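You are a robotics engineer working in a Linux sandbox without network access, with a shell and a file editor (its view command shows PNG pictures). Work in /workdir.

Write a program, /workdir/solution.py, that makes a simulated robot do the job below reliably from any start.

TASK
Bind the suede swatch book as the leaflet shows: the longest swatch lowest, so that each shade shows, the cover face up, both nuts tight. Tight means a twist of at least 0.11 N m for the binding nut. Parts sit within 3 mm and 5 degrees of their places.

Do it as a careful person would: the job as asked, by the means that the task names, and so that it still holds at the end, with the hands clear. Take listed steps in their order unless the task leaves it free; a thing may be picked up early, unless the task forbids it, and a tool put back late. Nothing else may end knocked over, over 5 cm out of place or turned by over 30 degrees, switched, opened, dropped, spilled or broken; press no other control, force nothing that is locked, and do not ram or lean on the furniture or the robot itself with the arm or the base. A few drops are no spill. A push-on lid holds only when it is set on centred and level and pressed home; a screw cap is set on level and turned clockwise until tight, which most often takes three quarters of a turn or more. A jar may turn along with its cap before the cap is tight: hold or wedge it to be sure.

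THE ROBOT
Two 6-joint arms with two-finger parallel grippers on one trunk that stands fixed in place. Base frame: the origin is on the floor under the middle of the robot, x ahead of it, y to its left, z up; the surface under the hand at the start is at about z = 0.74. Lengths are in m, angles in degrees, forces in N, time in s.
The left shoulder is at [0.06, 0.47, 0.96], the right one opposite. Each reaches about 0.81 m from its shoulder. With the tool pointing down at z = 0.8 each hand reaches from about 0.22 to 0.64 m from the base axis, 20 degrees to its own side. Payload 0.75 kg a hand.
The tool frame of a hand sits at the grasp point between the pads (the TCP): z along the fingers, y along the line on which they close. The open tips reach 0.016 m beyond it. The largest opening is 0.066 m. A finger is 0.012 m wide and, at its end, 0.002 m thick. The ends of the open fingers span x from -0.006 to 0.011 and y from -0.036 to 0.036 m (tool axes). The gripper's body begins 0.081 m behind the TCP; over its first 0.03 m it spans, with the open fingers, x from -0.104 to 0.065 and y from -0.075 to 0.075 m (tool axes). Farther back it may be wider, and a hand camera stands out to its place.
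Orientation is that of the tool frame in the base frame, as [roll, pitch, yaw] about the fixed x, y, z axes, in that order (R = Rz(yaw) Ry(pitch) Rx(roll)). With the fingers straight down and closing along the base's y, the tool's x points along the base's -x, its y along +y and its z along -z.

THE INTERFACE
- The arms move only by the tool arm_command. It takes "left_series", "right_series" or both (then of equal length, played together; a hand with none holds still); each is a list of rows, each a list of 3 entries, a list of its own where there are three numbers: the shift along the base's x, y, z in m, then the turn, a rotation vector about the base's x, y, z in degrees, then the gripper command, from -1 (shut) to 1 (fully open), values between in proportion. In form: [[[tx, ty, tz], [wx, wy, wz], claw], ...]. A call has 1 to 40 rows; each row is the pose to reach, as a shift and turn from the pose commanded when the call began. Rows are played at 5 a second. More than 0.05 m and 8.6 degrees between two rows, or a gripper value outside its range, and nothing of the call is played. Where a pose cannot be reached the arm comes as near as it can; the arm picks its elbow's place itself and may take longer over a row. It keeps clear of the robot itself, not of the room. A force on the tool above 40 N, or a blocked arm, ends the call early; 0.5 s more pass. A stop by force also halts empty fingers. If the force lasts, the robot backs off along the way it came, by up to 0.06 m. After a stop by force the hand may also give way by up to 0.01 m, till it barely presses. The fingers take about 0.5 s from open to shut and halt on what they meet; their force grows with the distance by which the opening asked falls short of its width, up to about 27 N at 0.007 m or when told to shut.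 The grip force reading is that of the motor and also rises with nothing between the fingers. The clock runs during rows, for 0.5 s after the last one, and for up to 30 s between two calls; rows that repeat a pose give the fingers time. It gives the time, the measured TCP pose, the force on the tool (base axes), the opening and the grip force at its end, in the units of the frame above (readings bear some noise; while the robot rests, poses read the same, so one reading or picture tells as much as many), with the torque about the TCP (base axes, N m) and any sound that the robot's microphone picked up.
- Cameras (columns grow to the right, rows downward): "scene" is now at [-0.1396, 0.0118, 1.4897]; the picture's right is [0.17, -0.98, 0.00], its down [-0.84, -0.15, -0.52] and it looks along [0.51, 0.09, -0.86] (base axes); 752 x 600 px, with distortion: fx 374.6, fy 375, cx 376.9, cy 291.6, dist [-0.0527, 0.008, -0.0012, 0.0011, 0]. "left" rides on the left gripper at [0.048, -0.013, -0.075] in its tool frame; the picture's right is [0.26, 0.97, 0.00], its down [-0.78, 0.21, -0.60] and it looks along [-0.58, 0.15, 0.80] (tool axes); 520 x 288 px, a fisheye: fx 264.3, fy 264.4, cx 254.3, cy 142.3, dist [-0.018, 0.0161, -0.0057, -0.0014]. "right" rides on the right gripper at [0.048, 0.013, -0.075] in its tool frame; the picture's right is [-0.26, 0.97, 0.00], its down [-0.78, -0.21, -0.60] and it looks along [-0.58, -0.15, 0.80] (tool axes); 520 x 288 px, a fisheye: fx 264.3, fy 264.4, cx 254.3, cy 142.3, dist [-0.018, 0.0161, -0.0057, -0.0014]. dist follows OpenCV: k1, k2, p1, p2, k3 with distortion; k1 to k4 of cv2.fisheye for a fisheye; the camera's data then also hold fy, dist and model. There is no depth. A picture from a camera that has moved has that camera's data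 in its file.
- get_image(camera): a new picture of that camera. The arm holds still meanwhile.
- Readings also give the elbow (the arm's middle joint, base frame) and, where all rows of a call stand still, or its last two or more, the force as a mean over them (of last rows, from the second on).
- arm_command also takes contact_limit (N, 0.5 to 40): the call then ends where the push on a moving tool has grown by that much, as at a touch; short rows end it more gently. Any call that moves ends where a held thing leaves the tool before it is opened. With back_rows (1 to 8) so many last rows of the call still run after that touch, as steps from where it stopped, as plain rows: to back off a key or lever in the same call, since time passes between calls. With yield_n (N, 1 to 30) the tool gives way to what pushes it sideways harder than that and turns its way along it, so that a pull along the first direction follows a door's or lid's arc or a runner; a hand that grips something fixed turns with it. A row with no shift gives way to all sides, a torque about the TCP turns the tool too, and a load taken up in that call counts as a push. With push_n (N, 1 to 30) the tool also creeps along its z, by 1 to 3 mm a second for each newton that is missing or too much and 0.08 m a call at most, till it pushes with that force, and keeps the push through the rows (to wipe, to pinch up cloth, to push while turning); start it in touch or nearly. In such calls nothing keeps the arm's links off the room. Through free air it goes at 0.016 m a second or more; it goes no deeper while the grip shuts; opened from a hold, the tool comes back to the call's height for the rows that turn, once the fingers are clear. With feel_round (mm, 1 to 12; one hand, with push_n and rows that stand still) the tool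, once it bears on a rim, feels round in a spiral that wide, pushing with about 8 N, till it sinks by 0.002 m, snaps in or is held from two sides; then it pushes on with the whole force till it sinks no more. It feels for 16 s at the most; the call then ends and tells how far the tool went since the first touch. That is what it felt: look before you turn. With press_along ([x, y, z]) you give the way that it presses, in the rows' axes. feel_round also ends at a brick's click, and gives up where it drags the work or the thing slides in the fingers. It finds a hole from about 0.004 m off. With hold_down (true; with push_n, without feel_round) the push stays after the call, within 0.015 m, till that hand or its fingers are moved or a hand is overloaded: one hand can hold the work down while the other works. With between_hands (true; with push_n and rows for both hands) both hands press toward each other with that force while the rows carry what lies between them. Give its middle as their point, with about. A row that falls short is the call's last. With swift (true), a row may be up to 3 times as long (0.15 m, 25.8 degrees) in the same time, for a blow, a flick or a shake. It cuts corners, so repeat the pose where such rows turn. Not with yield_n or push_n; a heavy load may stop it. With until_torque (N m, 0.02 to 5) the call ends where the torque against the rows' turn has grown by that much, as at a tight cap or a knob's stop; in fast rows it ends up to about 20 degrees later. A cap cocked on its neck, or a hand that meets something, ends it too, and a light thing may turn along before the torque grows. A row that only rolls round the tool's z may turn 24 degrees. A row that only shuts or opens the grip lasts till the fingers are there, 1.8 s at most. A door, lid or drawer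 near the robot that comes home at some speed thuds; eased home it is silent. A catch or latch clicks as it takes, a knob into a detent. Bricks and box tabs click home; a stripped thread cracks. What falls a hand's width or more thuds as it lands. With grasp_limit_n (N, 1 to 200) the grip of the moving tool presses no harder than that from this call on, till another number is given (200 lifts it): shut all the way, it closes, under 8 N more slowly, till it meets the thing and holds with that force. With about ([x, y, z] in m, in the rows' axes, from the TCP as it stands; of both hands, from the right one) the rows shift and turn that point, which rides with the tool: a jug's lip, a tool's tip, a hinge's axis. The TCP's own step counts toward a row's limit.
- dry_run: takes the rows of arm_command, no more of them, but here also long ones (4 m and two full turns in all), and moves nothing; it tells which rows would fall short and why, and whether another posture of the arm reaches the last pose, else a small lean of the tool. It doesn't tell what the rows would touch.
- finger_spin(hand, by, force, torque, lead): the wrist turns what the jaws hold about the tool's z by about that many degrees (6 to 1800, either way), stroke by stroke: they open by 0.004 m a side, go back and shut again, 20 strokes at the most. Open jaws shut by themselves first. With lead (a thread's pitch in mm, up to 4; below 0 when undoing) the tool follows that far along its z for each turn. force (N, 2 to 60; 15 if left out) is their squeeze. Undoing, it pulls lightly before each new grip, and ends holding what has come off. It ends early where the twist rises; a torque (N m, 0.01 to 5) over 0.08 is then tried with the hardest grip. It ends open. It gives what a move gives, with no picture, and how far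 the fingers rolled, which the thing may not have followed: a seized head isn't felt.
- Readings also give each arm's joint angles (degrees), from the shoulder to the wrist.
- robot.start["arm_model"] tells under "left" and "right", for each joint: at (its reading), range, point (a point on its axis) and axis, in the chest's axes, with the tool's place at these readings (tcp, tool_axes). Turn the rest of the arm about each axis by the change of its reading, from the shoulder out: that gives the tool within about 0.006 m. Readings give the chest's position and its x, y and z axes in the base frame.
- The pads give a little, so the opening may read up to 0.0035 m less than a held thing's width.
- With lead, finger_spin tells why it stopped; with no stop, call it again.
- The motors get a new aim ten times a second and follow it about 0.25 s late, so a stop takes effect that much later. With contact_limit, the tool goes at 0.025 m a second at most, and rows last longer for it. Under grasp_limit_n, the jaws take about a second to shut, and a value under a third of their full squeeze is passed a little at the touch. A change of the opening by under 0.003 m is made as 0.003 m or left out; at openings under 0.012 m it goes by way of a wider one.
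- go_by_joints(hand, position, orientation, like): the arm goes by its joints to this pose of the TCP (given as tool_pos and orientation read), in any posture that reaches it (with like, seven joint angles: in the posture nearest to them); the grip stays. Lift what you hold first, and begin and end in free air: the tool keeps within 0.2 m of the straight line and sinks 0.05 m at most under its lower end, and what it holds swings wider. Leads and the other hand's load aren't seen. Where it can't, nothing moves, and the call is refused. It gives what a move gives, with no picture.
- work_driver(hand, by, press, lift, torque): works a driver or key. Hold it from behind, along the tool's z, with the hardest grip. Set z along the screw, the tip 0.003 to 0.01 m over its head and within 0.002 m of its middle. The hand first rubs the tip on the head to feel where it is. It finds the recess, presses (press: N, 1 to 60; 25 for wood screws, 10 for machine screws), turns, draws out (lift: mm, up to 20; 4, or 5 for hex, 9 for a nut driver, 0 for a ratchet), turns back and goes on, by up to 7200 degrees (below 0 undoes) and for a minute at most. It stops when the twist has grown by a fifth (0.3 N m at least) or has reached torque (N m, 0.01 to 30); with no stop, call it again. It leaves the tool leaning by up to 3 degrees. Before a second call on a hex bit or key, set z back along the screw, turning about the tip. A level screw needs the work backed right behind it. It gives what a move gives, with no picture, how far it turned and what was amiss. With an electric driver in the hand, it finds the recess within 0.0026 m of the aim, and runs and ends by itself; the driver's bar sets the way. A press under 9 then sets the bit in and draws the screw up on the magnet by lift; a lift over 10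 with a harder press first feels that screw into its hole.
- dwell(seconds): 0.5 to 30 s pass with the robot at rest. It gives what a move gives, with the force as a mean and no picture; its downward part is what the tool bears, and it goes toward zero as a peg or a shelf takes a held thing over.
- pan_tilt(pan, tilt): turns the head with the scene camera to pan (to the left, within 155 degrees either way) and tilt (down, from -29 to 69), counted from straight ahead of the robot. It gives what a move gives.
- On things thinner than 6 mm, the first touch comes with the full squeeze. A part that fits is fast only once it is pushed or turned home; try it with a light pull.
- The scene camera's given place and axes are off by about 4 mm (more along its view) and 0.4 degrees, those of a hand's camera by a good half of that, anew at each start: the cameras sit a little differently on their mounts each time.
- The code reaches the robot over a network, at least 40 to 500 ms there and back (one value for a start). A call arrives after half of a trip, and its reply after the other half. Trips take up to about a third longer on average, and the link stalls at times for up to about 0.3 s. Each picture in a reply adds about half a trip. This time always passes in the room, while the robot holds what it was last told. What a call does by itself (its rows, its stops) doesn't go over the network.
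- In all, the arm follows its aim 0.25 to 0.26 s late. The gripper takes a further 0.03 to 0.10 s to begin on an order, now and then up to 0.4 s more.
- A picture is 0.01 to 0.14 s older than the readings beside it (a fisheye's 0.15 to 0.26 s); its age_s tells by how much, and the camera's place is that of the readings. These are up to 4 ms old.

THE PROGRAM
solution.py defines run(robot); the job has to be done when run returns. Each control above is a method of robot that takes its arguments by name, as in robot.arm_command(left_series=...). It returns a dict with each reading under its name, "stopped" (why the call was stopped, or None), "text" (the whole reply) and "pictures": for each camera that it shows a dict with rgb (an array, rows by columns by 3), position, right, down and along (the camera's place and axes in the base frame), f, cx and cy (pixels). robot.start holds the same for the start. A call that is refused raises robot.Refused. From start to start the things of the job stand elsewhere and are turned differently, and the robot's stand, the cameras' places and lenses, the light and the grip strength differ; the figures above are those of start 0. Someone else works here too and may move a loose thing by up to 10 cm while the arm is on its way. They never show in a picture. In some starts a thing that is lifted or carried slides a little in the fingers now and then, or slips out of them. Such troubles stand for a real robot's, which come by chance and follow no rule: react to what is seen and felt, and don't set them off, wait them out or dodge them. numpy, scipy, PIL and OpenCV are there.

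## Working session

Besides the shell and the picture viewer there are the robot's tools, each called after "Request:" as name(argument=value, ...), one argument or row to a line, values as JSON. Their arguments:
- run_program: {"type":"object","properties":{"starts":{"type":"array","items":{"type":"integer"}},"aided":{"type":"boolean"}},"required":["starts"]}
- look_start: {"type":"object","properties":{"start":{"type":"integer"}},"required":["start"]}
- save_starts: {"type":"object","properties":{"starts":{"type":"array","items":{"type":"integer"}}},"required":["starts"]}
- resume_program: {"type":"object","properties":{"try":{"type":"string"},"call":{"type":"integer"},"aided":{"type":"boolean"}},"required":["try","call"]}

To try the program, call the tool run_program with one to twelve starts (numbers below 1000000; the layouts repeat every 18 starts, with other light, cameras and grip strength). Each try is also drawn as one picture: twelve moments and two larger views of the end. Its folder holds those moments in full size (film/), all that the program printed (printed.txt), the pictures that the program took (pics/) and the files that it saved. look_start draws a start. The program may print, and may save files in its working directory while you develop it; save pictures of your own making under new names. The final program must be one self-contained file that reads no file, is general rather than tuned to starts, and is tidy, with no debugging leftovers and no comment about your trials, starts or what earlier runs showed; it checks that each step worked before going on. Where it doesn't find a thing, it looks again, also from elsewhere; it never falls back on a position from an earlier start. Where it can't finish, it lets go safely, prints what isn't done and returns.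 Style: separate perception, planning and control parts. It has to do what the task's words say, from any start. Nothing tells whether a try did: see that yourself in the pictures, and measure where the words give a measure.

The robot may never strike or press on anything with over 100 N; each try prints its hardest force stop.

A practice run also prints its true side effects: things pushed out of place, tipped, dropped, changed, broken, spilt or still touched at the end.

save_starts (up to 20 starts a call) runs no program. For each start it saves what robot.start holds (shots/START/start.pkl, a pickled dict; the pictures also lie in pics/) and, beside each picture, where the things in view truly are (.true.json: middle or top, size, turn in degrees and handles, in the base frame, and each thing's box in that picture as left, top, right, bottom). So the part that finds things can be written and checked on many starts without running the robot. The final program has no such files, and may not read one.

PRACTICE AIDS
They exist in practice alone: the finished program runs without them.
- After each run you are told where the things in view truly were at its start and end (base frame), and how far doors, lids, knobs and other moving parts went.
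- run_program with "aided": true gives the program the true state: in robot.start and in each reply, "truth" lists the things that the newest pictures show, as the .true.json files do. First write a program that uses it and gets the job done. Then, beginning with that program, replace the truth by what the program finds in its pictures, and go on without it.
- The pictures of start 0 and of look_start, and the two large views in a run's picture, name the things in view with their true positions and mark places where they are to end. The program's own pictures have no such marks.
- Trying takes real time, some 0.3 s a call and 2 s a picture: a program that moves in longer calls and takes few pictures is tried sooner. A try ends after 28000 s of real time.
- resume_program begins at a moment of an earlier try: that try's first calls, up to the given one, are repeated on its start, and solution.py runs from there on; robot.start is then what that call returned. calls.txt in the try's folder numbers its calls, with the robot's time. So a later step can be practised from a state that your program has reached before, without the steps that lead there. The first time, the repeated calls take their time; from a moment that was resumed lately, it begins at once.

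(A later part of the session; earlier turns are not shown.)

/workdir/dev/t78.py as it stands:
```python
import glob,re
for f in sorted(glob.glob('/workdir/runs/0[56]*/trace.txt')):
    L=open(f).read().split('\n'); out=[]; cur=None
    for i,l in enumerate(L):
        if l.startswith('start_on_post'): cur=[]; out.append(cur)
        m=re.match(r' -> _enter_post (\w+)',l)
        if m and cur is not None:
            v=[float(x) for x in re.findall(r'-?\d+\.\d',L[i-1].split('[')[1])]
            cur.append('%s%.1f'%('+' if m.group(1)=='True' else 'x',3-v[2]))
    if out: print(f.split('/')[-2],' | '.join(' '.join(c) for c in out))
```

Request:
run_program(
  starts=[230,231,232,233,234,235,236,237,238,239],
  aided=true,
)

```text
start 230: the program ran to its end; ended at 1530 s after 839 calls; force stops 0; side effects: none; picture: runs/064_start230/film.png
truly, at the start (base frame, m): back board middle [0.366, 0.118, 0.763], turned 132.0 degrees; brown swatch middle [0.476, -0.122, 0.758], turned -85.0 degrees; red swatch middle [0.373, 0.334, 0.758], turned -85.0 degrees; orange swatch middle [0.327, -0.137, 0.758], turned -85.0 degrees; beige swatch middle [0.523, 0.346, 0.758], turned -85.0 degrees; green swatch middle [0.299, 0.327, 0.758], turned -85.0 degrees; blue swatch middle [0.551, -0.115, 0.758], turned -85.0 degrees; grey swatch middle [0.448, 0.34, 0.758], turned -85.0 degrees; front cover middle [0.401, -0.13, 0.758], turned -85.0 degrees; binding plate middle [0.539, 0.101, 0.757], turned -90.0 degrees; binding nut middle [0.443, 0.23, 0.746], turned 105.0 degrees; binding nut middle [0.47, 0.048, 0.746], turned 177.0 degrees; swatch rack middle [0.439, -0.126, 0.748], turned -85.0 degrees; plate rest middle [0.539, 0.101, 0.747],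 turned -90.0 degrees; swatch rack middle [0.411, 0.337, 0.748], turned -85.0 degrees; swatch book leaflet middle [0.674, 0.105, 0.885], turned -89.0 degrees
truly, at the end (base frame, m): back board middle [0.329, 0.07, 0.763], turned -97.0 degrees; brown swatch middle [0.33, 0.072, 0.748], turned -97.0 degrees; red swatch middle [0.33, 0.077, 0.751], turned -97.0 degrees; orange swatch middle [0.33, 0.084, 0.755], turned -97.0 degrees; beige swatch middle [0.332, 0.089, 0.758], turned -97.0 degrees; green swatch middle [0.333, 0.095, 0.762], turned -97.0 degrees; blue swatch middle [0.333, 0.101, 0.765], turned -97.0 degrees; grey swatch middle [0.334, 0.107, 0.769], turned -97.0 degrees; front cover middle [0.334, 0.113, 0.772], turned -97.0 degrees; binding plate middle [0.335, 0.122, 0.776], turned -98.0 degrees; binding nut middle [0.338, 0.145, 0.784], turned 32.0 degrees; binding nut middle [0.333, 0.099, 0.784], turned 178.0 degrees; brass letter middle [0.392, 0.552, 0.763], turned -90.0 degrees; brass type middle [0.392, 0.604, 0.763], turned -90.0 degrees; knurled nut middle [0.448, 0.552, 0.754], turned 90.0 degrees; swatch rack middle [0.411, 0.337, 0.748], turned -85.0 degrees
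The book is bound and both nuts are tight.

start 231: the program ran to its end; ended at 1541 s after 932 calls; force stops 0; side effects: none; picture: runs/064_start231/film.png
truly, at the start (base frame, m): back board middle [0.381, 0.107, 0.763], turned -2.0 degrees; brown swatch middle [0.469, -0.119, 0.758], turned -103.0 degrees; red swatch middle [0.395, 0.368, 0.758], turned -75.0 degrees; orange swatch middle [0.323, -0.084, 0.758], turned -103.0 degrees; beige swatch middle [0.54, 0.407, 0.758], turned -75.0 degrees; green swatch middle [0.323, 0.349, 0.758], turned -75.0 degrees; blue swatch middle [0.542, -0.136, 0.758], turned -103.0 degrees; grey swatch middle [0.468, 0.388, 0.758], turned -75.0 degrees; front cover middle [0.396, -0.101, 0.758], turned -103.0 degrees; binding plate middle [0.542, 0.089, 0.757], turned -98.0 degrees; binding nut middle [0.618, 0.421, 0.746], turned -8.0 degrees; binding nut middle [0.612, -0.188, 0.746], turned -42.0 degrees; swatch rack middle [0.432, -0.11, 0.748], turned -103.0 degrees; plate rest middle [0.542, 0.089, 0.747], turned -98.0 degrees; swatch rack middle [0.431, 0.378, 0.748], turned -75.0 degrees; swatch book leaflet middle [0.668, 0.115, 0.885], turned -91.0 degrees
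truly, at the end (base frame, m): back board middle [0.338, 0.114, 0.763], turned -106.0 degrees; brown swatch middle [0.339, 0.115, 0.748], turned -105.0 degrees; red swatch middle [0.341, 0.122, 0.751], turned -105.0 degrees; orange swatch middle [0.343, 0.128, 0.755], turned -105.0 degrees; beige swatch middle [0.345, 0.133, 0.758], turned -105.0 degrees; green swatch middle [0.346, 0.139, 0.762], turned -105.0 degrees; blue swatch middle [0.347, 0.145, 0.765], turned -105.0 degrees; grey swatch middle [0.349, 0.151, 0.769], turned -105.0 degrees; front cover middle [0.35, 0.156, 0.772], turned -105.0 degrees; binding plate middle [0.352, 0.165, 0.776], turned -106.0 degrees; binding nut middle [0.359, 0.187, 0.784], turned -136.0 degrees; binding nut middle [0.346, 0.143, 0.784], turned -67.0 degrees; brass letter middle [0.392, 0.552, 0.763], turned -90.0 degrees; brass type middle [0.392, 0.604, 0.763], turned -90.0 degrees; knurled nut middle [0.448, 0.552, 0.754], turned 90.0 degrees; brass type middle [0.392, 0.656, 0.763], turned -90.0 degrees
Setback: the fingers do not get down beside the front cover.
  at t=534.2
The book is bound and both nuts are tight.

start 232: the program ran to its end; ended at 1839 s after 1079 calls; force stops 0; side effects: none; picture: runs/064_start232/film.png
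truly, at the start (base frame, m): back board middle [0.376, 0.264, 0.763], turned 97.0 degrees; brown swatch middle [0.472, 0.002, 0.758], turned -93.0 degrees; red swatch middle [0.391, 0.488, 0.758], turned -93.0 degrees; orange swatch middle [0.322, 0.01, 0.758], turned -93.0 degrees; beige swatch middle [0.54, 0.48, 0.758], turned -93.0 degrees; green swatch middle [0.316, 0.492, 0.758], turned -93.0 degrees; blue swatch middle [0.547, -0.001, 0.758], turned -93.0 degrees; grey swatch middle [0.465, 0.484, 0.758], turned -93.0 degrees; front cover middle [0.397, 0.006, 0.758], turned -93.0 degrees; binding plate middle [0.467, 0.264, 0.757], turned -75.0 degrees; binding nut middle [0.439, 0.124, 0.746], turned -140.0 degrees; binding nut middle [0.303, 0.275, 0.746], turned 43.0 degrees; swatch rack middle [0.435, 0.004, 0.748], turned -93.0 degrees; swatch rack middle [0.428, 0.486, 0.748], turned -93.0 degrees; plate rest middle [0.467, 0.264, 0.747], turned -75.0 degrees; brass letter middle [0.392, 0.652, 0.763], turned -90.0 degrees
truly, at the end (base frame, m): back board middle [0.383, 0.195, 0.763], turned -103.0 degrees; brown swatch middle [0.385, 0.196, 0.748], turned -102.0 degrees; red swatch middle [0.386, 0.202, 0.751], turned -102.0 degrees; orange swatch middle [0.386, 0.208, 0.755], turned -103.0 degrees; beige swatch middle [0.388, 0.214, 0.758], turned -103.0 degrees; green swatch middle [0.389, 0.22, 0.762], turned -104.0 degrees; blue swatch middle [0.391, 0.226, 0.765], turned -104.0 degrees; grey swatch middle [0.392, 0.232, 0.769], turned -104.0 degrees; front cover middle [0.394, 0.237, 0.772], turned -103.0 degrees; binding plate middle [0.396, 0.246, 0.776], turned -103.0 degrees; binding nut middle [0.39, 0.224, 0.784], turned -135.0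 degrees; binding nut middle [0.4, 0.269, 0.784], turned 146.0 degrees; swatch rack middle [0.428, 0.486, 0.748], turned -93.0 degrees; brass letter middle [0.392, 0.652, 0.763], turned -90.0 degrees; brass type middle [0.392, 0.704, 0.763], turned -90.0 degrees; knurled nut middle [0.448, 0.652, 0.754], turned 90.0 degrees
Setback: the binding plate is not seen in the book.
  at t=765.7
Setback: the left arm did not finish its move: stopped in row 2 (left hand): the held thing left the tool; the commanded pose is now the measured one.
  at t=1679.3
The book is bound and both nuts are tight.

start 233: the program ran to its end; ended at 1541 s after 970 calls; force stops 0; side effects: none; picture: runs/064_start233/film.png
truly, at the start (base frame, m): back board middle [0.432, 0.119, 0.763], turned 75.0 degrees; brown swatch middle [0.481, -0.157, 0.758], turned -99.0 degrees; red swatch middle [0.391, 0.366, 0.758], turned -92.0 degrees; orange swatch middle [0.333, -0.132, 0.758], turned -99.0 degrees; beige swatch middle [0.541, 0.36, 0.758], turned -92.0 degrees; green swatch middle [0.316, 0.369, 0.758], turned -92.0 degrees; blue swatch middle [0.555, -0.169, 0.758], turned -99.0 degrees; grey swatch middle [0.466, 0.363, 0.758], turned -92.0 degrees; front cover middle [0.407, -0.145, 0.758], turned -99.0 degrees; binding plate middle [0.555, 0.105, 0.757], turned -90.0 degrees; binding nut middle [0.332, 0.189, 0.746], turned -80.0 degrees; binding nut middle [0.296, 0.063, 0.746], turned 123.0 degrees; swatch rack middle [0.444, -0.151, 0.748], turned -99.0 degrees; swatch rack middle [0.429, 0.364, 0.748], turned -92.0 degrees; plate rest middle [0.555, 0.105, 0.747], turned -90.0 degrees; swatch book leaflet middle [0.679, 0.12, 0.885], turned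 -90.0 degrees
truly, at the end (base frame, m): back board middle [0.381, 0.058, 0.763], turned -114.0 degrees; brown swatch middle [0.382, 0.061, 0.748], turned -115.0 degrees; red swatch middle [0.385, 0.065, 0.751], turned -113.0 degrees; orange swatch middle [0.388, 0.071, 0.755], turned -114.0 degrees; beige swatch middle [0.39, 0.077, 0.758], turned -114.0 degrees; green swatch middle [0.392, 0.082, 0.762], turned -114.0 degrees; blue swatch middle [0.394, 0.088, 0.765], turned -114.0 degrees; grey swatch middle [0.397, 0.093, 0.768], turned -114.0 degrees; front cover middle [0.399, 0.098, 0.772], turned -115.0 degrees; binding plate middle [0.403, 0.107, 0.776], turned -114.0 degrees; binding nut middle [0.412, 0.128, 0.784], turned 6.0 degrees; binding nut middle [0.393, 0.086, 0.784], turned 68.0 degrees; brass letter middle [0.392, 0.552, 0.763], turned -90.0 degrees; brass type middle [0.392, 0.604, 0.763], turned -90.0 degrees; knurled nut middle [0.448, 0.552, 0.754], turned 90.0 degrees; brass type middle [0.392, 0.656, 0.763], turned -90.0 degrees
Setback: the right arm did not finish its move: stopped in row 5 (right hand): the held thing left the tool; the commanded pose is now the measured one.
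  at t=146.0
The book is bound and both nuts are tight.

start 234: the program ran to its end; ended at 1621 s after 967 calls; force stops 0; side effects: none; picture: runs/064_start234/film.png
truly, at the start (base frame, m): back board middle [0.397, 0.086, 0.763], turned 144.0 degrees; brown swatch middle [0.466, -0.147, 0.758], turned -93.0 degrees; red swatch middle [0.405, 0.328, 0.758], turned -84.0 degrees; orange swatch middle [0.316, -0.14, 0.758], turned -93.0 degrees; beige swatch middle [0.554, 0.343, 0.758], turned -84.0 degrees; green swatch middle [0.33, 0.32, 0.758], turned -84.0 degrees; blue swatch middle [0.541, -0.15, 0.758], turned -93.0 degrees; grey swatch middle [0.48, 0.335, 0.758], turned -84.0 degrees; front cover middle [0.391, -0.143, 0.758], turned -93.0 degrees; binding plate middle [0.524, 0.06, 0.757], turned -91.0 degrees; binding nut middle [0.348, 0.222, 0.746], turned 4.0 degrees; binding nut middle [0.576, 0.032, 0.746], turned 52.0 degrees; swatch rack middle [0.429, -0.145, 0.748], turned -93.0 degrees; swatch rack middle [0.442, 0.332, 0.748], turned -84.0 degrees; plate rest middle [0.524, 0.06, 0.747], turned -91.0 degrees; swatch book leaflet middle [0.679, 0.07, 0.885], turned -90.0 degrees
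truly, at the end (base frame, m): back board middle [0.334, 0.067, 0.763], turned -99.0 degrees; brown swatch middle [0.336, 0.069, 0.748], turned -98.0 degrees; red swatch middle [0.336, 0.076, 0.751], turned -99.0 degrees; orange swatch middle [0.337, 0.081, 0.755], turned -99.0 degrees; beige swatch middle [0.338, 0.087, 0.758], turned -99.0 degrees; green swatch middle [0.339, 0.094, 0.762], turned -99.0 degrees; blue swatch middle [0.34, 0.098, 0.765], turned -99.0 degrees; grey swatch middle [0.34, 0.105, 0.769], turned -100.0 degrees; front cover middle [0.341, 0.111, 0.772], turned -100.0 degrees; binding plate middle [0.343, 0.12, 0.776], turned -100.0 degrees; binding nut middle [0.347, 0.142, 0.784], turned 95.0 degrees; binding nut middle [0.339, 0.097, 0.784], turned -170.0 degrees; brass letter middle [0.392, 0.502, 0.763], turned -90.0 degrees; brass type middle [0.392, 0.554, 0.763], turned -90.0 degrees; brass type middle [0.392, 0.606, 0.763], turned -90.0 degrees; knurled nut middle [0.448, 0.502, 0.754], turned 90.0 degrees
The book is bound and both nuts are tight.

start 235: the program ran to its end; ended at 1446 s after 924 calls; force stops 0; side effects: none; picture: runs/064_start235/film.png
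truly, at the start (base frame, m): back board middle [0.446, 0.062, 0.763], turned 76.0 degrees; brown swatch middle [0.466, -0.187, 0.758], turned -89.0 degrees; red swatch middle [0.379, 0.26, 0.758], turned -95.0 degrees; orange swatch middle [0.316, -0.19, 0.758], turned -89.0 degrees; beige swatch middle [0.528, 0.246, 0.758], turned -95.0 degrees; green swatch middle [0.304, 0.266, 0.758], turned -95.0 degrees; blue swatch middle [0.541, -0.186, 0.758], turned -89.0 degrees; grey swatch middle [0.454, 0.253, 0.758], turned -95.0 degrees; front cover middle [0.391, -0.189, 0.758], turned -89.0 degrees; binding plate middle [0.528, 0.016, 0.757], turned -88.0 degrees; binding nut middle [0.301, -0.067, 0.746], turned -86.0 degrees; binding nut middle [0.327, 0.046, 0.746], turned -24.0 degrees; swatch rack middle [0.428, -0.188, 0.748], turned -89.0 degrees; swatch rack middle [0.416, 0.256, 0.748], turned -95.0 degrees; plate rest middle [0.528, 0.016, 0.747], turned -88.0 degrees; swatch book leaflet middle [0.67, 0.042, 0.885], turned -93.0 degrees
truly, at the end (base frame, m): back board middle [0.345, -0.001, 0.763], turned 60.0 degrees; brown swatch middle [0.344, -0.003, 0.748], turned 60.0 degrees; red swatch middle [0.341, -0.009, 0.751], turned 60.0 degrees; orange swatch middle [0.339, -0.014, 0.755], turned 60.0 degrees; beige swatch middle [0.335, -0.019, 0.758], turned 60.0 degrees; green swatch middle [0.332, -0.025, 0.762], turned 60.0 degrees; blue swatch middle [0.329, -0.03, 0.765], turned 60.0 degrees; grey swatch middle [0.326, -0.035, 0.768], turned 60.0 degrees; front cover middle [0.323, -0.04, 0.772], turned 60.0 degrees; binding plate middle [0.319, -0.048, 0.776], turned -120.0 degrees; binding nut middle [0.307, -0.067, 0.784], turned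 73.0 degrees; binding nut middle [0.33, -0.027, 0.784], turned -150.0 degrees; brass letter middle [0.392, 0.452, 0.763], turned -90.0 degrees; brass type middle [0.392, 0.504, 0.763], turned -90.0 degrees; brass type middle [0.392, 0.556, 0.763], turned -90.0 degrees; brass type middle [0.392, 0.608, 0.763], turned -90.0 degrees
The book is bound and both nuts are tight.

start 236: the program ran to its end; ended at 1778 s after 1086 calls; force stops 0; side effects: none; picture: runs/064_start236/film.png
truly, at the start (base frame, m): back board middle [0.354, 0.109, 0.763], turned -102.0 degrees; brown swatch middle [0.467, -0.094, 0.758], turned -89.0 degrees; red swatch middle [0.383, 0.343, 0.758], turned -71.0 degrees; orange swatch middle [0.317, -0.097, 0.758], turned -89.0 degrees; beige swatch middle [0.525, 0.392, 0.758], turned -71.0 degrees; green swatch middle [0.312, 0.319, 0.758], turned -71.0 degrees; blue swatch middle [0.542, -0.092, 0.758], turned -89.0 degrees; grey swatch middle [0.454, 0.368, 0.758], turned -71.0 degrees; front cover middle [0.392, -0.095, 0.758], turned -89.0 degrees; binding plate middle [0.528, 0.146, 0.757], turned -89.0 degrees; binding nut middle [0.438, 0.128, 0.746], turned -137.0 degrees; binding nut middle [0.613, -0.146, 0.746], turned -29.0 degrees; swatch rack middle [0.429, -0.095, 0.748], turned -89.0 degrees; plate rest middle [0.528, 0.146, 0.747], turned -89.0 degrees; swatch rack middle [0.419, 0.355, 0.748], turned -71.0 degrees; swatch book leaflet middle [0.661, 0.175, 0.885], turned -90.0 degrees
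truly, at the end (base frame, m): back board middle [0.361, 0.107, 0.763], turned -99.0 degrees; brown swatch middle [0.362, 0.108, 0.748], turned -99.0 degrees; red swatch middle [0.362, 0.114, 0.751], turned -99.0 degrees; orange swatch middle [0.364, 0.121, 0.755], turned -99.0 degrees; beige swatch middle [0.364, 0.126, 0.758], turned -99.0 degrees; green swatch middle [0.366, 0.133, 0.762], turned -99.0 degrees; blue swatch middle [0.366, 0.139, 0.765], turned -99.0 degrees; grey swatch middle [0.367, 0.144, 0.768], turned -99.0 degrees; front cover middle [0.368, 0.15, 0.772], turned -99.0 degrees; binding plate middle [0.37, 0.158, 0.776], turned -99.0 degrees; binding nut middle [0.373, 0.182, 0.784], turned 163.0 degrees; binding nut middle [0.365, 0.136, 0.784], turned 47.0 degrees; brass letter middle [0.392, 0.552, 0.763], turned -90.0 degrees; brass type middle [0.392, 0.604, 0.763], turned -90.0 degrees; knurled nut middle [0.448, 0.552, 0.754], turned 90.0 degrees; brass type middle [0.392, 0.656, 0.763], turned -90.0 degrees
Setback: the right arm did not finish its move: stopped in row 5 (right hand): the held thing left the tool; the commanded pose is now the measured one.
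  at t=482.5
Setback: the nut does not go onto the post.
  at t=1224.5
The book is bound and both nuts are tight.

start 237: the program ran to its end; ended at 1440 s after 939 calls; force stops 0; side effects: none; picture: runs/064_start237/film.png
truly, at the start (base frame, m): back board middle [0.382, 0.05, 0.763], turned -90.0 degrees; brown swatch middle [0.477, -0.129, 0.758], turned -85.0 degrees; red swatch middle [0.393, 0.288, 0.758], turned -92.0 degrees; orange swatch middle [0.327, -0.143, 0.758], turned -85.0 degrees; beige swatch middle [0.543, 0.284, 0.758], turned -92.0 degrees; green swatch middle [0.318, 0.29, 0.758], turned -92.0 degrees; blue swatch middle [0.552, -0.122, 0.758], turned -85.0 degrees; grey swatch middle [0.468, 0.286, 0.758], turned -92.0 degrees; front cover middle [0.402, -0.136, 0.758], turned -85.0 degrees; binding plate middle [0.52, 0.091, 0.757], turned -103.0 degrees; binding nut middle [0.396, 0.402, 0.746], turned 162.0 degrees; binding nut middle [0.29, 0.12, 0.746], turned -153.0 degrees; swatch rack middle [0.44, -0.133, 0.748], turned -85.0 degrees; plate rest middle [0.52, 0.091, 0.747], turned -103.0 degrees; swatch rack middle [0.43, 0.287, 0.748], turned -92.0 degrees; swatch book leaflet middle [0.672, 0.062, 0.885], turned -91.0 degrees
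truly, at the end (base frame, m): back board middle [0.363, 0.043, 0.763], turned -72.0 degrees; brown swatch middle [0.363, 0.044, 0.748], turned -71.0 degrees; red swatch middle [0.361, 0.051, 0.751], turned -71.0 degrees; orange swatch middle [0.359, 0.056, 0.755], turned -71.0 degrees; beige swatch middle [0.357, 0.062, 0.758], turned -70.0 degrees; green swatch middle [0.355, 0.068, 0.762], turned -71.0 degrees; blue swatch middle [0.353, 0.074, 0.765], turned -71.0 degrees; grey swatch middle [0.351, 0.079, 0.769], turned -71.0 degrees; front cover middle [0.349, 0.084, 0.772], turned -71.0 degrees; binding plate middle [0.346, 0.093, 0.776], turned -72.0 degrees; binding nut middle [0.353, 0.071, 0.784], turned -97.0 degrees; binding nut middle [0.339, 0.115, 0.784], turned -79.0 degrees; brass letter middle [0.392, 0.502, 0.763], turned -90.0 degrees; brass type middle [0.392, 0.554, 0.763], turned -90.0 degrees; brass type middle [0.392, 0.606, 0.763], turned -90.0 degrees; knurled nut middle [0.448, 0.502, 0.754], turned 90.0 degrees
Setback: the binding plate is not seen in the book.
  at t=576.5
The book is bound and both nuts are tight.

start 238: the program ran to its end; ended at 1834 s after 901 calls; force stops 0; side effects: none; picture: runs/064_start238/film.png
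truly, at the start (base frame, m): back board middle [0.322, 0.152, 0.763], turned 100.0 degrees; brown swatch middle [0.428, -0.125, 0.758], turned -95.0 degrees; red swatch middle [0.35, 0.343, 0.758], turned -92.0 degrees; orange swatch middle [0.278, -0.112, 0.758], turned -95.0 degrees; beige swatch middle [0.5, 0.336, 0.758], turned -92.0 degrees; green swatch middle [0.275, 0.346, 0.758], turned -92.0 degrees; blue swatch middle [0.502, -0.132, 0.758], turned -95.0 degrees; grey swatch middle [0.425, 0.339, 0.758], turned -92.0 degrees; front cover middle [0.353, -0.119, 0.758], turned -95.0 degrees; binding plate middle [0.506, 0.058, 0.757], turned -84.0 degrees; binding nut middle [0.414, 0.121, 0.746], turned -161.0 degrees; binding nut middle [0.407, 0.165, 0.746], turned 150.0 degrees; swatch rack middle [0.39, -0.122, 0.748], turned -95.0 degrees; swatch rack middle [0.387, 0.341, 0.748], turned -92.0 degrees; swatch book leaflet middle [0.628, 0.081, 0.885], turned -89.0 degrees; plate rest middle [0.506, 0.058, 0.747], turned -84.0 degrees
truly, at the end (base frame, m): back board middle [0.339, 0.086, 0.763], turned -110.0 degrees; brown swatch middle [0.34, 0.087, 0.748], turned -109.0 degrees; red swatch middle [0.343, 0.094, 0.751], turned -109.0 degrees; orange swatch middle [0.345, 0.1, 0.755], turned -109.0 degrees; beige swatch middle [0.347, 0.105, 0.758], turned -109.0 degrees; green swatch middle [0.349, 0.11, 0.762], turned -109.0 degrees; blue swatch middle [0.35, 0.116, 0.765], turned -109.0 degrees; grey swatch middle [0.352, 0.122, 0.769], turned -109.0 degrees; front cover middle [0.355, 0.128, 0.772], turned -110.0 degrees; binding plate middle [0.357, 0.136, 0.776], turned -110.0 degrees; binding nut middle [0.349, 0.114, 0.784],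 turned 95.0 degrees; binding nut middle [0.365, 0.158, 0.784], turned 52.0 degrees; brass letter middle [0.342, 0.502, 0.763], turned -90.0 degrees; brass type middle [0.342, 0.554, 0.763], turned -90.0 degrees; brass type middle [0.342, 0.606, 0.763], turned -90.0 degrees; knurled nut middle [0.398, 0.502, 0.754], turned 90.0 degrees
Setback: the nut has moved.
  at t=1199.9
The book is bound and both nuts are tight.

start 239: the program ran to its end; ended at 2040 s after 914 calls; force stops 1, the hardest at 40 N; side effects: sb red is still touched; picture: runs/064_start239/film.png
truly, at the start (base frame, m): back board middle [0.355, 0.082, 0.763], turned -57.0 degrees; brown swatch middle [0.451, -0.132, 0.758], turned -88.0 degrees; red swatch middle [0.382, 0.383, 0.758], turned -119.0 degrees; orange swatch middle [0.301, -0.137, 0.758], turned -88.0 degrees; beige swatch middle [0.513, 0.31, 0.758], turned -119.0 degrees; green swatch middle [0.317, 0.42, 0.758], turned -119.0 degrees; blue swatch middle [0.526, -0.129, 0.758], turned -88.0 degrees; grey swatch middle [0.448, 0.347, 0.758], turned -119.0 degrees; front cover middle [0.376, -0.135, 0.758], turned -88.0 degrees; binding plate middle [0.541, 0.066, 0.757], turned -85.0 degrees; binding nut middle [0.345, 0.205, 0.746], turned 68.0 degrees; binding nut middle [0.478, 0.029, 0.746], turned -33.0 degrees; swatch rack middle [0.413, -0.133, 0.748], turned -88.0 degrees; swatch rack middle [0.415, 0.365, 0.748], turned -119.0 degrees; plate rest middle [0.541, 0.066, 0.747], turned -85.0 degrees; swatch book leaflet middle [0.672, 0.102, 0.885], turned -88.0 degrees
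truly, at the end (base frame, m): back board middle [0.311, 0.105, 0.763], turned -176.0 degrees; brown swatch middle [0.313, 0.104, 0.748], turned -175.0 degrees; red swatch middle [0.32, 0.105, 0.751], turned -175.0 degrees; orange swatch middle [0.326, 0.106, 0.755], turned -175.0 degrees; beige swatch middle [0.332, 0.106, 0.758], turned -175.0 degrees; green swatch middle [0.337, 0.107, 0.762], turned -176.0 degrees; blue swatch middle [0.343, 0.107, 0.765], turned -176.0 degrees; grey swatch middle [0.349, 0.108, 0.769], turned -176.0 degrees; front cover middle [0.355, 0.108, 0.772], turned -174.0 degrees; binding plate middle [0.364, 0.109, 0.776], turned -175.0 degrees; binding nut middle [0.387, 0.111, 0.784], turned 127.0 degrees; binding nut middle [0.341, 0.107, 0.79], turned -152.0 degrees; plate rest middle [0.541, 0.066, 0.747], turned -85.0 degrees; swatch rack middle [0.413, -0.133, 0.748], turned -88.0 degrees; swatch rack middle [0.415, 0.365, 0.748], turned -119.0 degrees; swatch book leaflet middle [0.672, 0.102, 0.885], turned -88.0 degrees
Setback: the left arm did not finish its move: stopped in row 5 (left hand): the held thing left the tool; the commanded pose is now the measured one.
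  at t=738.8
Setback: the nut has moved.
  at t=852.3
Setback: the left arm did not finish its move: stopped in row 5 (left hand): the held thing left the tool; the commanded pose is now the measured one.
  at t=1378.9
Setback: the book is not where it was.
  at t=1608.5
Setback: the left arm did not finish its move: stopped in row 18 (left hand): the force on the tool passed its limit at 40 N (the readings are from after the stop); the commanded pose is now the measured one.
  at t=1622.8
Setback: the left arm did not finish its move: left hand out of reach, approached as far as the arm can.
  at t=1731.2
Setback: the left arm did not finish its move: left hand out of reach, approached as far as the arm can.
  at t=1809.1
Setback: the left arm did not finish its move: left hand out of reach, approached as far as the arm can.
  at t=1885.1
Setback: the left arm did not finish its move: left hand out of reach, approached as far as the arm can.
  at t=1961.7
solution.py:2423: RuntimeWarning: divide by zero encountered in scalar divide
  for _ in range(int(0.011 / advance)):
", line 2648, in run
    job.do()
    ~~~~~~^^
  File "solution.py", line 2640, in do
    if not self._persist(*step):
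           ~~~~~~~~~~~~~^^^^^^^
  File "solution.py", line 2736, in persist
    return _persist(self,step,*a)
  File "solution.py", line 2621, in _persist
    step(*arguments)
    ~~~~^^^^^^^^^^^^
  File "solution.py", line 2607, in _fasten
    self.nuts.tighten(hold, post)
    ~~~~~~~~~~~~~~~~~^^^^^^^^^^^^
  File "solution.py", line 2694, in g
    try: r=f(self,*a,**k)
           ~^^^^^^^^^^^^^
  File "solution.py", line 2423, in tighten
    for _ in range(int(0.011 / advance)):
                   ~~~^^^^^^^^^^^^^^^^^
OverflowError: cannot convert float infinity to integer
```

```bash
cd /workdir && grep -n "SETBACK\|afresh\|=====" runs/064_start239/trace.txt | cut -c1-170 | tail -32; python dev/t78.py | tail -10
```

```text
1:===== _get_ready t=5.0
7:===== _bindbrown t=76.8
57:===== _bindred t=205.5
89:===== _bindorange t=269.1
119:===== _bindbeige t=322.5
155:===== _bindgreen t=385.1
189:===== _bindblue t=445.2
223:===== _bindgrey t=515.4
254:===== _bindfront t=576.0
281:===== _bindbinding t=633.5
307:===== _fasten0 t=689.7
320:  SETBACK the left arm did not finish its move: stopped in row 5 (left hand): the held thing left the tool; the commanded pose is now the measured one
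322:##### afresh t=738.8 back 377 49 763 y-105 t0; brown 377 50 748 y-105 t0; red 379 57 751 y-105 t0; orange 380 62 754 y-105 t0; beige 382 68 758 y-104 t0; green 383 74
335:  SETBACK the nut has moved
337:##### afresh t=852.3 back 377 47 763 y-105 t0; brown 377 49 748 y-105 t0; red 379 55 751 y-105 t0; orange 380 61 754 y-105 t0; beige 381 67 758 y-104 t0; green 382 72
523:===== _fasten1 t=1353.5
532:  SETBACK the left arm did not finish its move: stopped in row 5 (left hand): the held thing left the tool; the commanded pose is now the measured one
534:##### afresh t=1378.9 back 377 48 763 y-105 t0; brown 379 49 748 y-104 t0; red 380 56 751 y-104 t0; orange 381 62 755 y-105 t0; beige 382 68 758 y-105 t0; green 384 7
586:  SETBACK the book is not where it was
588:##### afresh t=1608.5 back 274 38 784 y-84 t14; brown 275 42 769 y-83 t14; red 274 49 774 y-83 t13; orange 272 53 779 y-84 t13; beige 272 58 784 y-84 t13; green 271 6
591:  SETBACK the nut is askew in the hand
592:  SETBACK the left arm did not finish its move: stopped in row 18 (left hand): the force on the tool passed its limit at 40 N (the readings are from after the stop); 
594:##### afresh t=1622.8 back 310 136 763 y165 t0; brown 312 135 748 y165 t0; red 318 133 751 y165 t0; orange 324 133 755 y164 t0; beige 330 131 758 y165 t0; green 336 1
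610:  SETBACK the left arm did not finish its move: left hand out of reach, approached as far as the arm can
611:##### afresh t=1731.2 back 311 136 763 y165 t0; brown 312 135 748 y166 t0; red 319 133 751 y166 t0; orange 325 133 755 y165 t0; beige 331 131 758 y165 t0; green 337 1
621:  SETBACK the left arm did not finish its move: left hand out of reach, approached as far as the arm can
622:##### afresh t=1809.1 back 310 128 763 y170 t0; brown 311 127 748 y171 t0; red 319 126 751 y171 t0; orange 324 126 755 y170 t0; beige 331 124 758 y171 t0; green 336 1
632:  SETBACK the left arm did not finish its move: left hand out of reach, approached as far as the arm can
633:##### afresh t=1885.1 back 311 121 763 y174 t0; brown 312 120 748 y175 t0; red 319 120 751 y175 t0; orange 325 120 755 y174 t0; beige 331 119 758 y175 t0; green 337 1
643:  SETBACK the left arm did not finish its move: left hand out of reach, approached as far as the arm can
644:##### afresh t=1961.7 back 311 113 763 y179 t0; brown 312 112 748 y-180 t0; red 319 112 751 y-180 t0; orange 325 113 755 y180 t0; beige 331 113 758 y180 t0; green 337
064_start230 +2.2 | +2.1
064_start231 x-0.4 +2.1 | +1.1
064_start232 +2.4 | +2.0
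064_start233 +2.5 | x-0.8 +1.5
064_start234 +2.4 | +2.1
064_start235 +2.1 | +2.4
064_start236 +3.1 | x0.0 x-2.2 x-2.9 x-2.6 x-2.7 | x0.0 +2.5
064_start237 +2.3 | +2.5
064_start238 +2.4 | x0.1 +2.4
064_start239  | +2.3 | x-0.3 x-2.5
```

View /workdir/runs/064_start239/film.png

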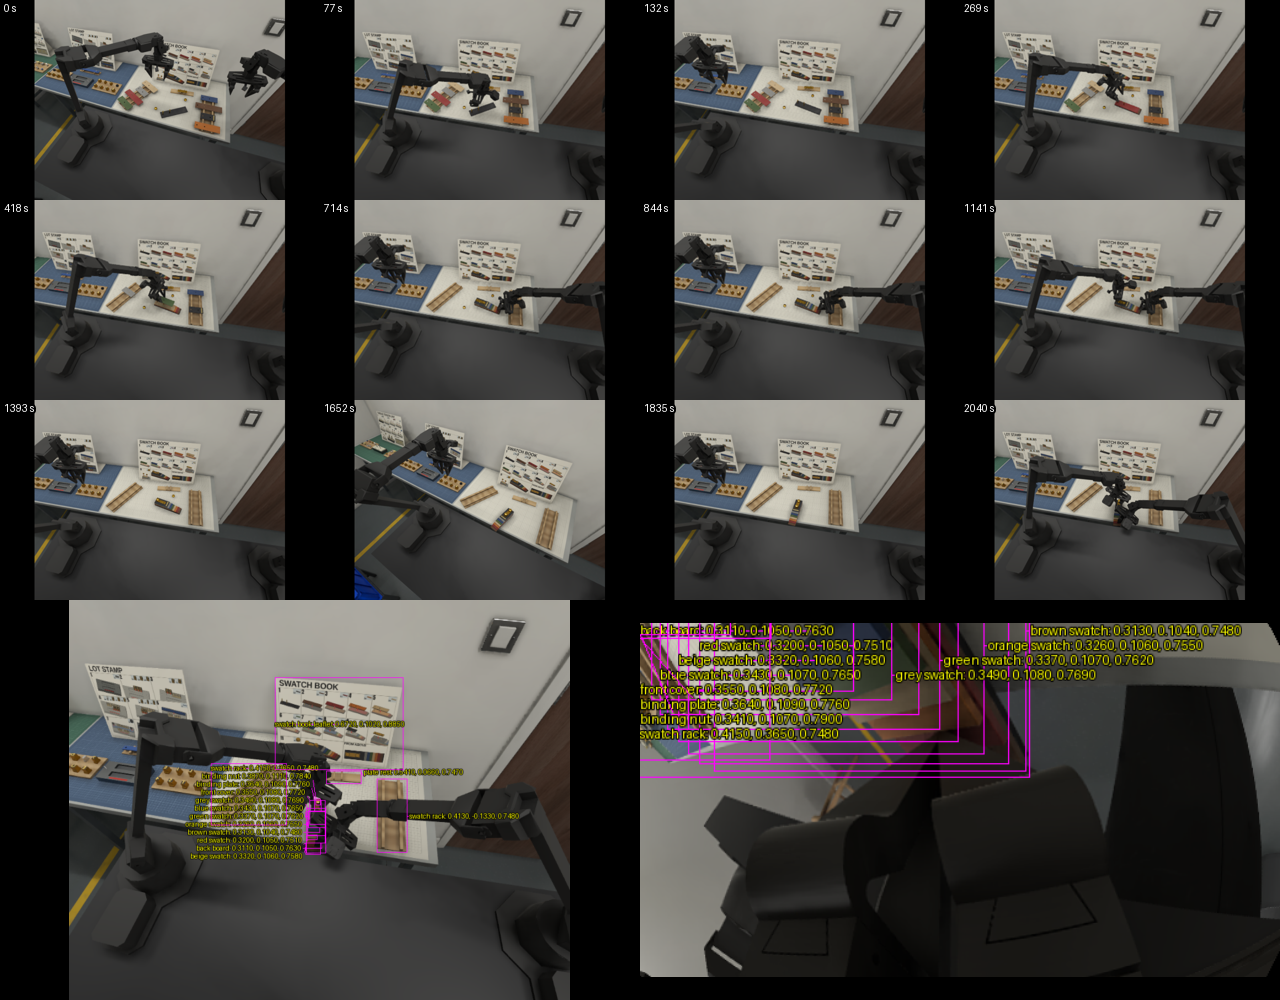

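```bash
cd /workdir && sed -n 534,660p runs/064_start239/trace.txt | cut -c1-330
```

```text
##### afresh t=1378.9 back 377 48 763 y-105 t0; brown 379 49 748 y-104 t0; red 380 56 751 y-104 t0; orange 381 62 755 y-105 t0; beige 382 68 758 y-105 t0; green 384 74 762 y-105 t0; blue 385 79 765 y-105 t0; grey 387 85 769 y-105 t0; front 389 91 772 y-104 t0; binding 390 99 776 y-105 t0; nut 397 122 784 y-162 t0; nut 476 24 746
  survey v144 binding 0.75 nuts 0.98
stock book [ 395.0  101.0 -104.6] nuts [478.0  24.0]
  find_book v146 binding plate [-0.3  0.0  0.0  0.0  0.0  0.1] 0.65 0.71 0.55 0.68 nan nan
  find_nut_on_post v146  NONE 0.27 0.28 nan nan nan nan
take left t=1434 stretch 0.559
  find_nut v149  [-0.0  0.3  0.0  0.0 -0.0 -0.0] 0.66 0.79 nan nan nan nan
  find_nut v150  [ 0.1 -0.4 -0.0 -0.0  0.0 -0.0] 0.66 0.59 nan nan nan nan
    glide z9.0 [ 0.4  2.4 -0.7  0.6 -0.2  0.2] F [-5.4  8.3  1.9]
    glide z4.0 [-0.5  1.4 -0.8  0.4 -0.0  0.1] F [-6.0  6.9  2.7]
    glide z0.0 [ 0.9 -1.7  0.4 -0.4 -0.3 -0.0] F [ 2.6 -2.8  1.3]
  find_nut v151  [-0.1  0.2  0.0  0.0 -0.0 -0.0] 0.74 0.71 nan nan nan nan
lay_down left t=1459 stretch 0.561
  find_nut v152  [ 0.0  0.2 -0.0  0.0  0.0 -0.0] 0.65 0.54 nan nan nan nan
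    glide z8.0 [ 0.7 -3.3  3.3 -0.7 -0.4  0.2] F [ 1.9 -1.1  1.5]
    glide z3.0 [-0.8 -0.1  0.9  0.2 -0.1 -0.0] F [-1.6  2.3  2.4]
    glide z0.0 [ 0.7  0.9 -0.1  0.5 -0.4 -0.0] F [-3.1  2.5  3.5]
hold_book
    glide z24.5 [-0.8  0.9  1.0 -0.2  0.0 -0.0] F [-1.6 -1.5  3.5]
    glide z18.5 [-1.7  0.2  0.5 -0.2 -0.2 -0.0] F [-2.6 -2.4  3.7]
    glide z14.5 [ 1.1 -0.3 -0.9 -0.2  0.4 -0.5] F [-2.1 -3.6  4.7]
take left t=1492 stretch 0.343
  find_nut v154  [-0.5 -0.1 -0.0 -0.0  0.0 -0.0] 0.86 0.84 nan nan nan nan
  find_nut v155  [-0.0 -0.1 -0.1  0.0  0.0  0.0] 0.81 0.67 nan nan nan nan
    glide z8.9 [ 1.4  0.1 -0.5  0.1 -0.4  0.0] F [1.0 0.1 1.4]
    glide z3.9 [ 1.7 -1.3  1.1 -0.2 -0.5  0.2] F [0.0 1.3 2.3]
    glide z-0.1 [ 0.1  0.0 -0.9  0.1 -0.1  0.0] F [-1.6  1.0  3.2]
  find_nut v156  [ 1.0 -0.2  0.0  0.0  0.0  0.0] 0.93 0.46 nan nan nan nan
start_on_post
  find_book v157 binding plate [-1.5  1.1  0.0  0.0  0.0  0.8] 0.87 0.82 0.53 0.82 nan 0.40
_enter_post
  find_nut v158  [ 1.7 -0.1 -0.0  0.0  0.0  0.0] 0.76 0.33 nan nan nan nan
    glide z56.8 [ 1.6  1.4  1.7 -0.1  0.5  0.0] F [ 1.3 -0.2  3.0]
    glide z51.8 [-0.6 -0.9 -1.0 -0.8  1.2  0.1] F [-3.5  4.7  1.0]
    glide z47.8 [-0.4 -0.9  0.7 -0.8  1.2  0.1] F [-3.0  3.5  3.1]
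    glide z56.8 [-0.0  0.5 -0.4 -0.2  0.3 -0.1] F [-2.1  1.4  2.4]
    glide z51.8 [-1.1 -0.5 -0.6 -0.4  0.8 -0.1] F [-3.7  5.0  1.1]
    glide z47.8 [-0.9 -0.4  0.6 -0.5  0.8 -0.0] F [-3.2  3.2  3.1]
    glide z56.8 [ 0.7 -0.2  0.5 -0.2  0.1  0.1] F [-1.4  1.3  2.2]
    glide z51.8 [-0.4  0.1 -0.6 -0.2  0.5  0.1] F [-2.8  3.7  1.1]
    glide z47.8 [-0.0  0.1  0.5 -0.2  0.5  0.1] F [-2.9  3.0  3.0]
    glide z42.8 [ 1.7  0.4  3.3 -0.1  0.1 -0.0] F [ 0.8 -0.3  6.0]
 -> _enter_post False
  find_book v159 binding plate [-0.7 -0.9  0.0  0.0  0.0  0.5] 0.86 0.82 0.42 0.83 nan 0.45
_enter_post
  find_nut v160  [ 0.4  0.5 -0.0  0.0  0.0  0.0] 0.83 0.36 nan nan nan nan
    glide z56.8 [-0.3  1.3  0.1 -0.4  0.6  0.2] F [-1.1  1.4  2.4]
    glide z51.8 [ 0.3 -0.1 -0.3 -0.8  0.6  0.3] F [-2.7  3.5  1.5]
    glide z47.8 [ 0.1 -0.2  0.5 -0.8  0.8  0.2] F [-6.1  7.1  4.6]
    glide z42.8 [ 0.8  0.1  5.5 -0.7  0.7  0.1] F [-3.9  5.7  9.4]
 -> _enter_post False
  find_book v161 binding plate NONE 0.83 0.36 nan nan nan nan
  SETBACK the book is not where it was
 ! start_on_post Setback('the book is not where it was')
##### afresh t=1608.5 back 274 38 784 y-84 t14; brown 275 42 769 y-83 t14; red 274 49 774 y-83 t13; orange 272 53 779 y-84 t13; beige 272 58 784 y-84 t13; green 271 63 788 y-84 t13; blue 271 68 793 y-84 t13; grey 270 73 798 y-84 t13; front 270 78 803 y-83 t13; binding 268 85 808 y-83 t13; nut 266 106 821 y-142 t13; nut 271 60 81
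lay_down left t=1608 stretch 0.464
  find_nut v162  NONE 0.10 0.72 nan nan nan nan
  SETBACK the nut is askew in the hand
  SETBACK the left arm did not finish its move: stopped in row 18 (left hand): the force on the tool passed its limit at 40 N (the readings are from after the stop); the commanded pose is now the measured one
 ! lay_down Setback('the left arm did not finish its move: stopped in row 18 (left hand): the force on the tool passed its limit at 40 N (the readings are from after the stop); the commanded pose is now the measured one')
##### afresh t=1622.8 back 310 136 763 y165 t0; brown 312 135 748 y165 t0; red 318 133 751 y165 t0; orange 324 133 755 y164 t0; beige 330 131 758 y165 t0; green 336 130 762 y164 t0; blue 341 128 765 y164 t0; grey 347 126 769 y164 t0; front 353 124 772 y166 t0; binding 361 123 776 y165 t0; nut 384 116 784 y107 t0; nut 339 128 790
  survey v163 binding 0.68 nuts 0.00
  survey v164 nuts 0.00
  survey v165 nuts 0.00
  survey v166 nuts 0.00
  survey v167 nuts 0.35
  survey v168 nuts 0.35
  survey v169 nuts 0.35
stock book [365.0 124.0 164.6] nuts [244.0 426.0]
  find_book v171 binding plate [0.8 1.1 0.0 0.0 0.0 1.1] 0.66 0.61 0.86 0.72 nan nan
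  find_nut_on_post v171  [   0.0   -0.3   -2.0    0.0    0.0 -165.7] 0.78 0.63 nan nan nan nan
hold_book
  view 172 not fixed
    glide z23.7 [ 0.2 -0.8 -0.4  0.2  0.0  0.1] F [-1.1 -2.4  2.9]
    glide z17.7 [ 0.4  1.6  1.1 -0.1 -0.1  0.2] F [-2.5 -5.1  2.8]
    glide z13.7 [-0.2 -0.8 -1.0  0.2 -0.0  0.1] F [-4.8 -9.1  5.5]
  SETBACK the left arm did not finish its move: left hand out of reach, approached as far as the arm can
##### afresh t=1731.2 back 311 136 763 y165 t0; brown 312 135 748 y166 t0; red 319 133 751 y166 t0; orange 325 133 755 y165 t0; beige 331 131 758 y165 t0; green 337 130 762 y165 t0; blue 342 128 765 y165 t0; grey 348 126 768 y165 t0; front 354 125 772 y166 t0; binding 362 123 776 y165 t0; nut 385 117 784 y108 t0; nut 340 128 790
  survey v173 binding 0.62 nuts 1.00
stock book [364.0 121.0 164.0] nuts
  find_book v175 binding plate [-1.0  3.2  0.0  0.0  0.0  4.9] 0.61 0.59 0.78 0.71 nan nan
  find_nut_on_post v175  [   0.1   -0.3   -2.0    0.0    0.0 -170.6] 0.79 0.84 nan nan nan nan
hold_book
  view 176 not fixed
    glide z23.7 [ 0.6 -1.2 -0.6  0.4  0.1 -0.4] F [-0.2 -0.4  2.3]
    glide z17.7 [ 0.3 -0.7 -0.7  0.4  0.1 -0.3] F [-1.7 -2.2  2.6]
    glide z13.7 [-0.1 -1.1 -1.3  0.4  0.1 -0.3] F [-1.2 -3.5  3.8]
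  SETBACK the left arm did not finish its move: left hand out of reach, approached as far as the arm can
##### afresh t=1809.1 back 310 128 763 y170 t0; brown 311 127 748 y171 t0; red 319 126 751 y171 t0; orange 324 126 755 y170 t0; beige 331 124 758 y171 t0; green 336 124 762 y170 t0; blue 342 122 765 y170 t0; grey 348 121 768 y170 t0; front 354 120 772 y172 t0; binding 362 119 776 y171 t0; nut 385 115 784 y113 t0; nut 340 123 790
  survey v177 binding 0.68 nuts 1.00
stock book [367.0 118.0 173.7] nuts
  find_book v179 binding plate [-1.5  3.3  0.0  0.0  0.0  4.9] 0.61 0.58 0.73 0.73 nan nan
  find_nut_on_post v179  [   0.1   -0.5   -1.9    0.0    0.0 -175.5] 0.82 0.82 nan nan nan nan
hold_book
  view 180 not fixed
    glide z23.7 [ 1.0  0.1  0.2 -0.1  0.5 -0.6] F [-0.2 -2.2  1.7]
    glide z17.7 [ 0.1  2.6  1.9 -0.4  0.1 -0.3] F [-4.8 -9.4  3.1]
    glide z13.7 [-0.8 -1.0 -0.4  0.1  0.1  0.1] F [-3.4 -6.9  5.7]
  SETBACK the left arm did not finish its move: left hand out of reach, approached as far as the arm can
##### afresh t=1885.1 back 311 121 763 y174 t0; brown 312 120 748 y175 t0; red 319 120 751 y175 t0; orange 325 120 755 y174 t0; beige 331 119 758 y175 t0; green 337 119 762 y174 t0; blue 343 118 765 y174 t0; grey 349 117 768 y174 t0; front 355 117 772 y176 t0; binding 363 116 776 y175 t0; nut 386 114 784 y117 t0; nut 340 118 790
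  survey v181 binding 0.68 nuts 1.00
stock book [366.0 111.0 176.3] nuts
  find_book v183 binding plate [-0.5  3.2  0.0  0.0  0.0  4.6] 0.62 0.58 0.72 0.71 nan nan
  find_nut_on_post v183  [  0.1  -0.6  -1.9   0.0   0.0 179.9] 0.83 0.90 nan nan nan nan
hold_book
  view 184 not fixed
    glide z23.7 [ 0.5 -0.2  0.3  0.1  0.1 -0.0] F [-1.2 -1.7  2.3]
    glide z17.7 [-0.2 -0.1 -0.1  0.1 -0.0  0.0] F [-1.1 -3.1  3.2]
    glide z13.7 [-0.7 -0.9 -0.6  0.2 -0.1 -0.1] F [-1.4 -3.9  4.3]
  SETBACK the left arm did not finish its move: left hand out of reach, approached as far as the arm can
##### afresh t=1961.7 back 311 113 763 y179 t0; brown 312 112 748 y-180 t0; red 319 112 751 y-180 t0; orange 325 113 755 y180 t0; beige 331 113 758 y180 t0; green 337 113 762 y179 t0; blue 343 113 765 y179 t0; grey 349 112 768 y179 t0; front 355 112 772 y-179 t0; binding 363 113 776 y-180 t0; nut 387 112 784 y122 t0; nut 341 113
  survey v185 binding 0.69 nuts 1.00
stock book [ 367.0  109.0 -175.4] nuts
  find_book v187 binding plate [-0.7  3.5  0.0  0.0  0.0  4.9] 0.59 0.54 0.72 0.67 nan nan
  find_nut_on_post v187  [  0.1  -0.6  -1.9   0.0   0.0 175.0] 0.79 0.86 nan nan nan nan
hold_book
  view 188 not fixed
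    glide z23.7 [ 0.2  1.0  0.4 -0.4  0.2 -0.2] F [-1.4 -2.8  2.0]
    glide z17.7 [-0.1  2.6  1.2 -0.6  0.1 -0.2] F [-3.5 -5.3  3.1]
    glide z13.7 [ 0.3 -0.4 -1.1 -0.2  0.5 -0.2] F [-2.7 -4.6  3.1]
  find_book v189 binding plate [-5.6  0.6  0.0  0.0  0.0  0.7] 0.89 0.64 nan 0.57 nan nan
tighten
 ! tighten OverflowError('cannot convert float infinity to integer')
```

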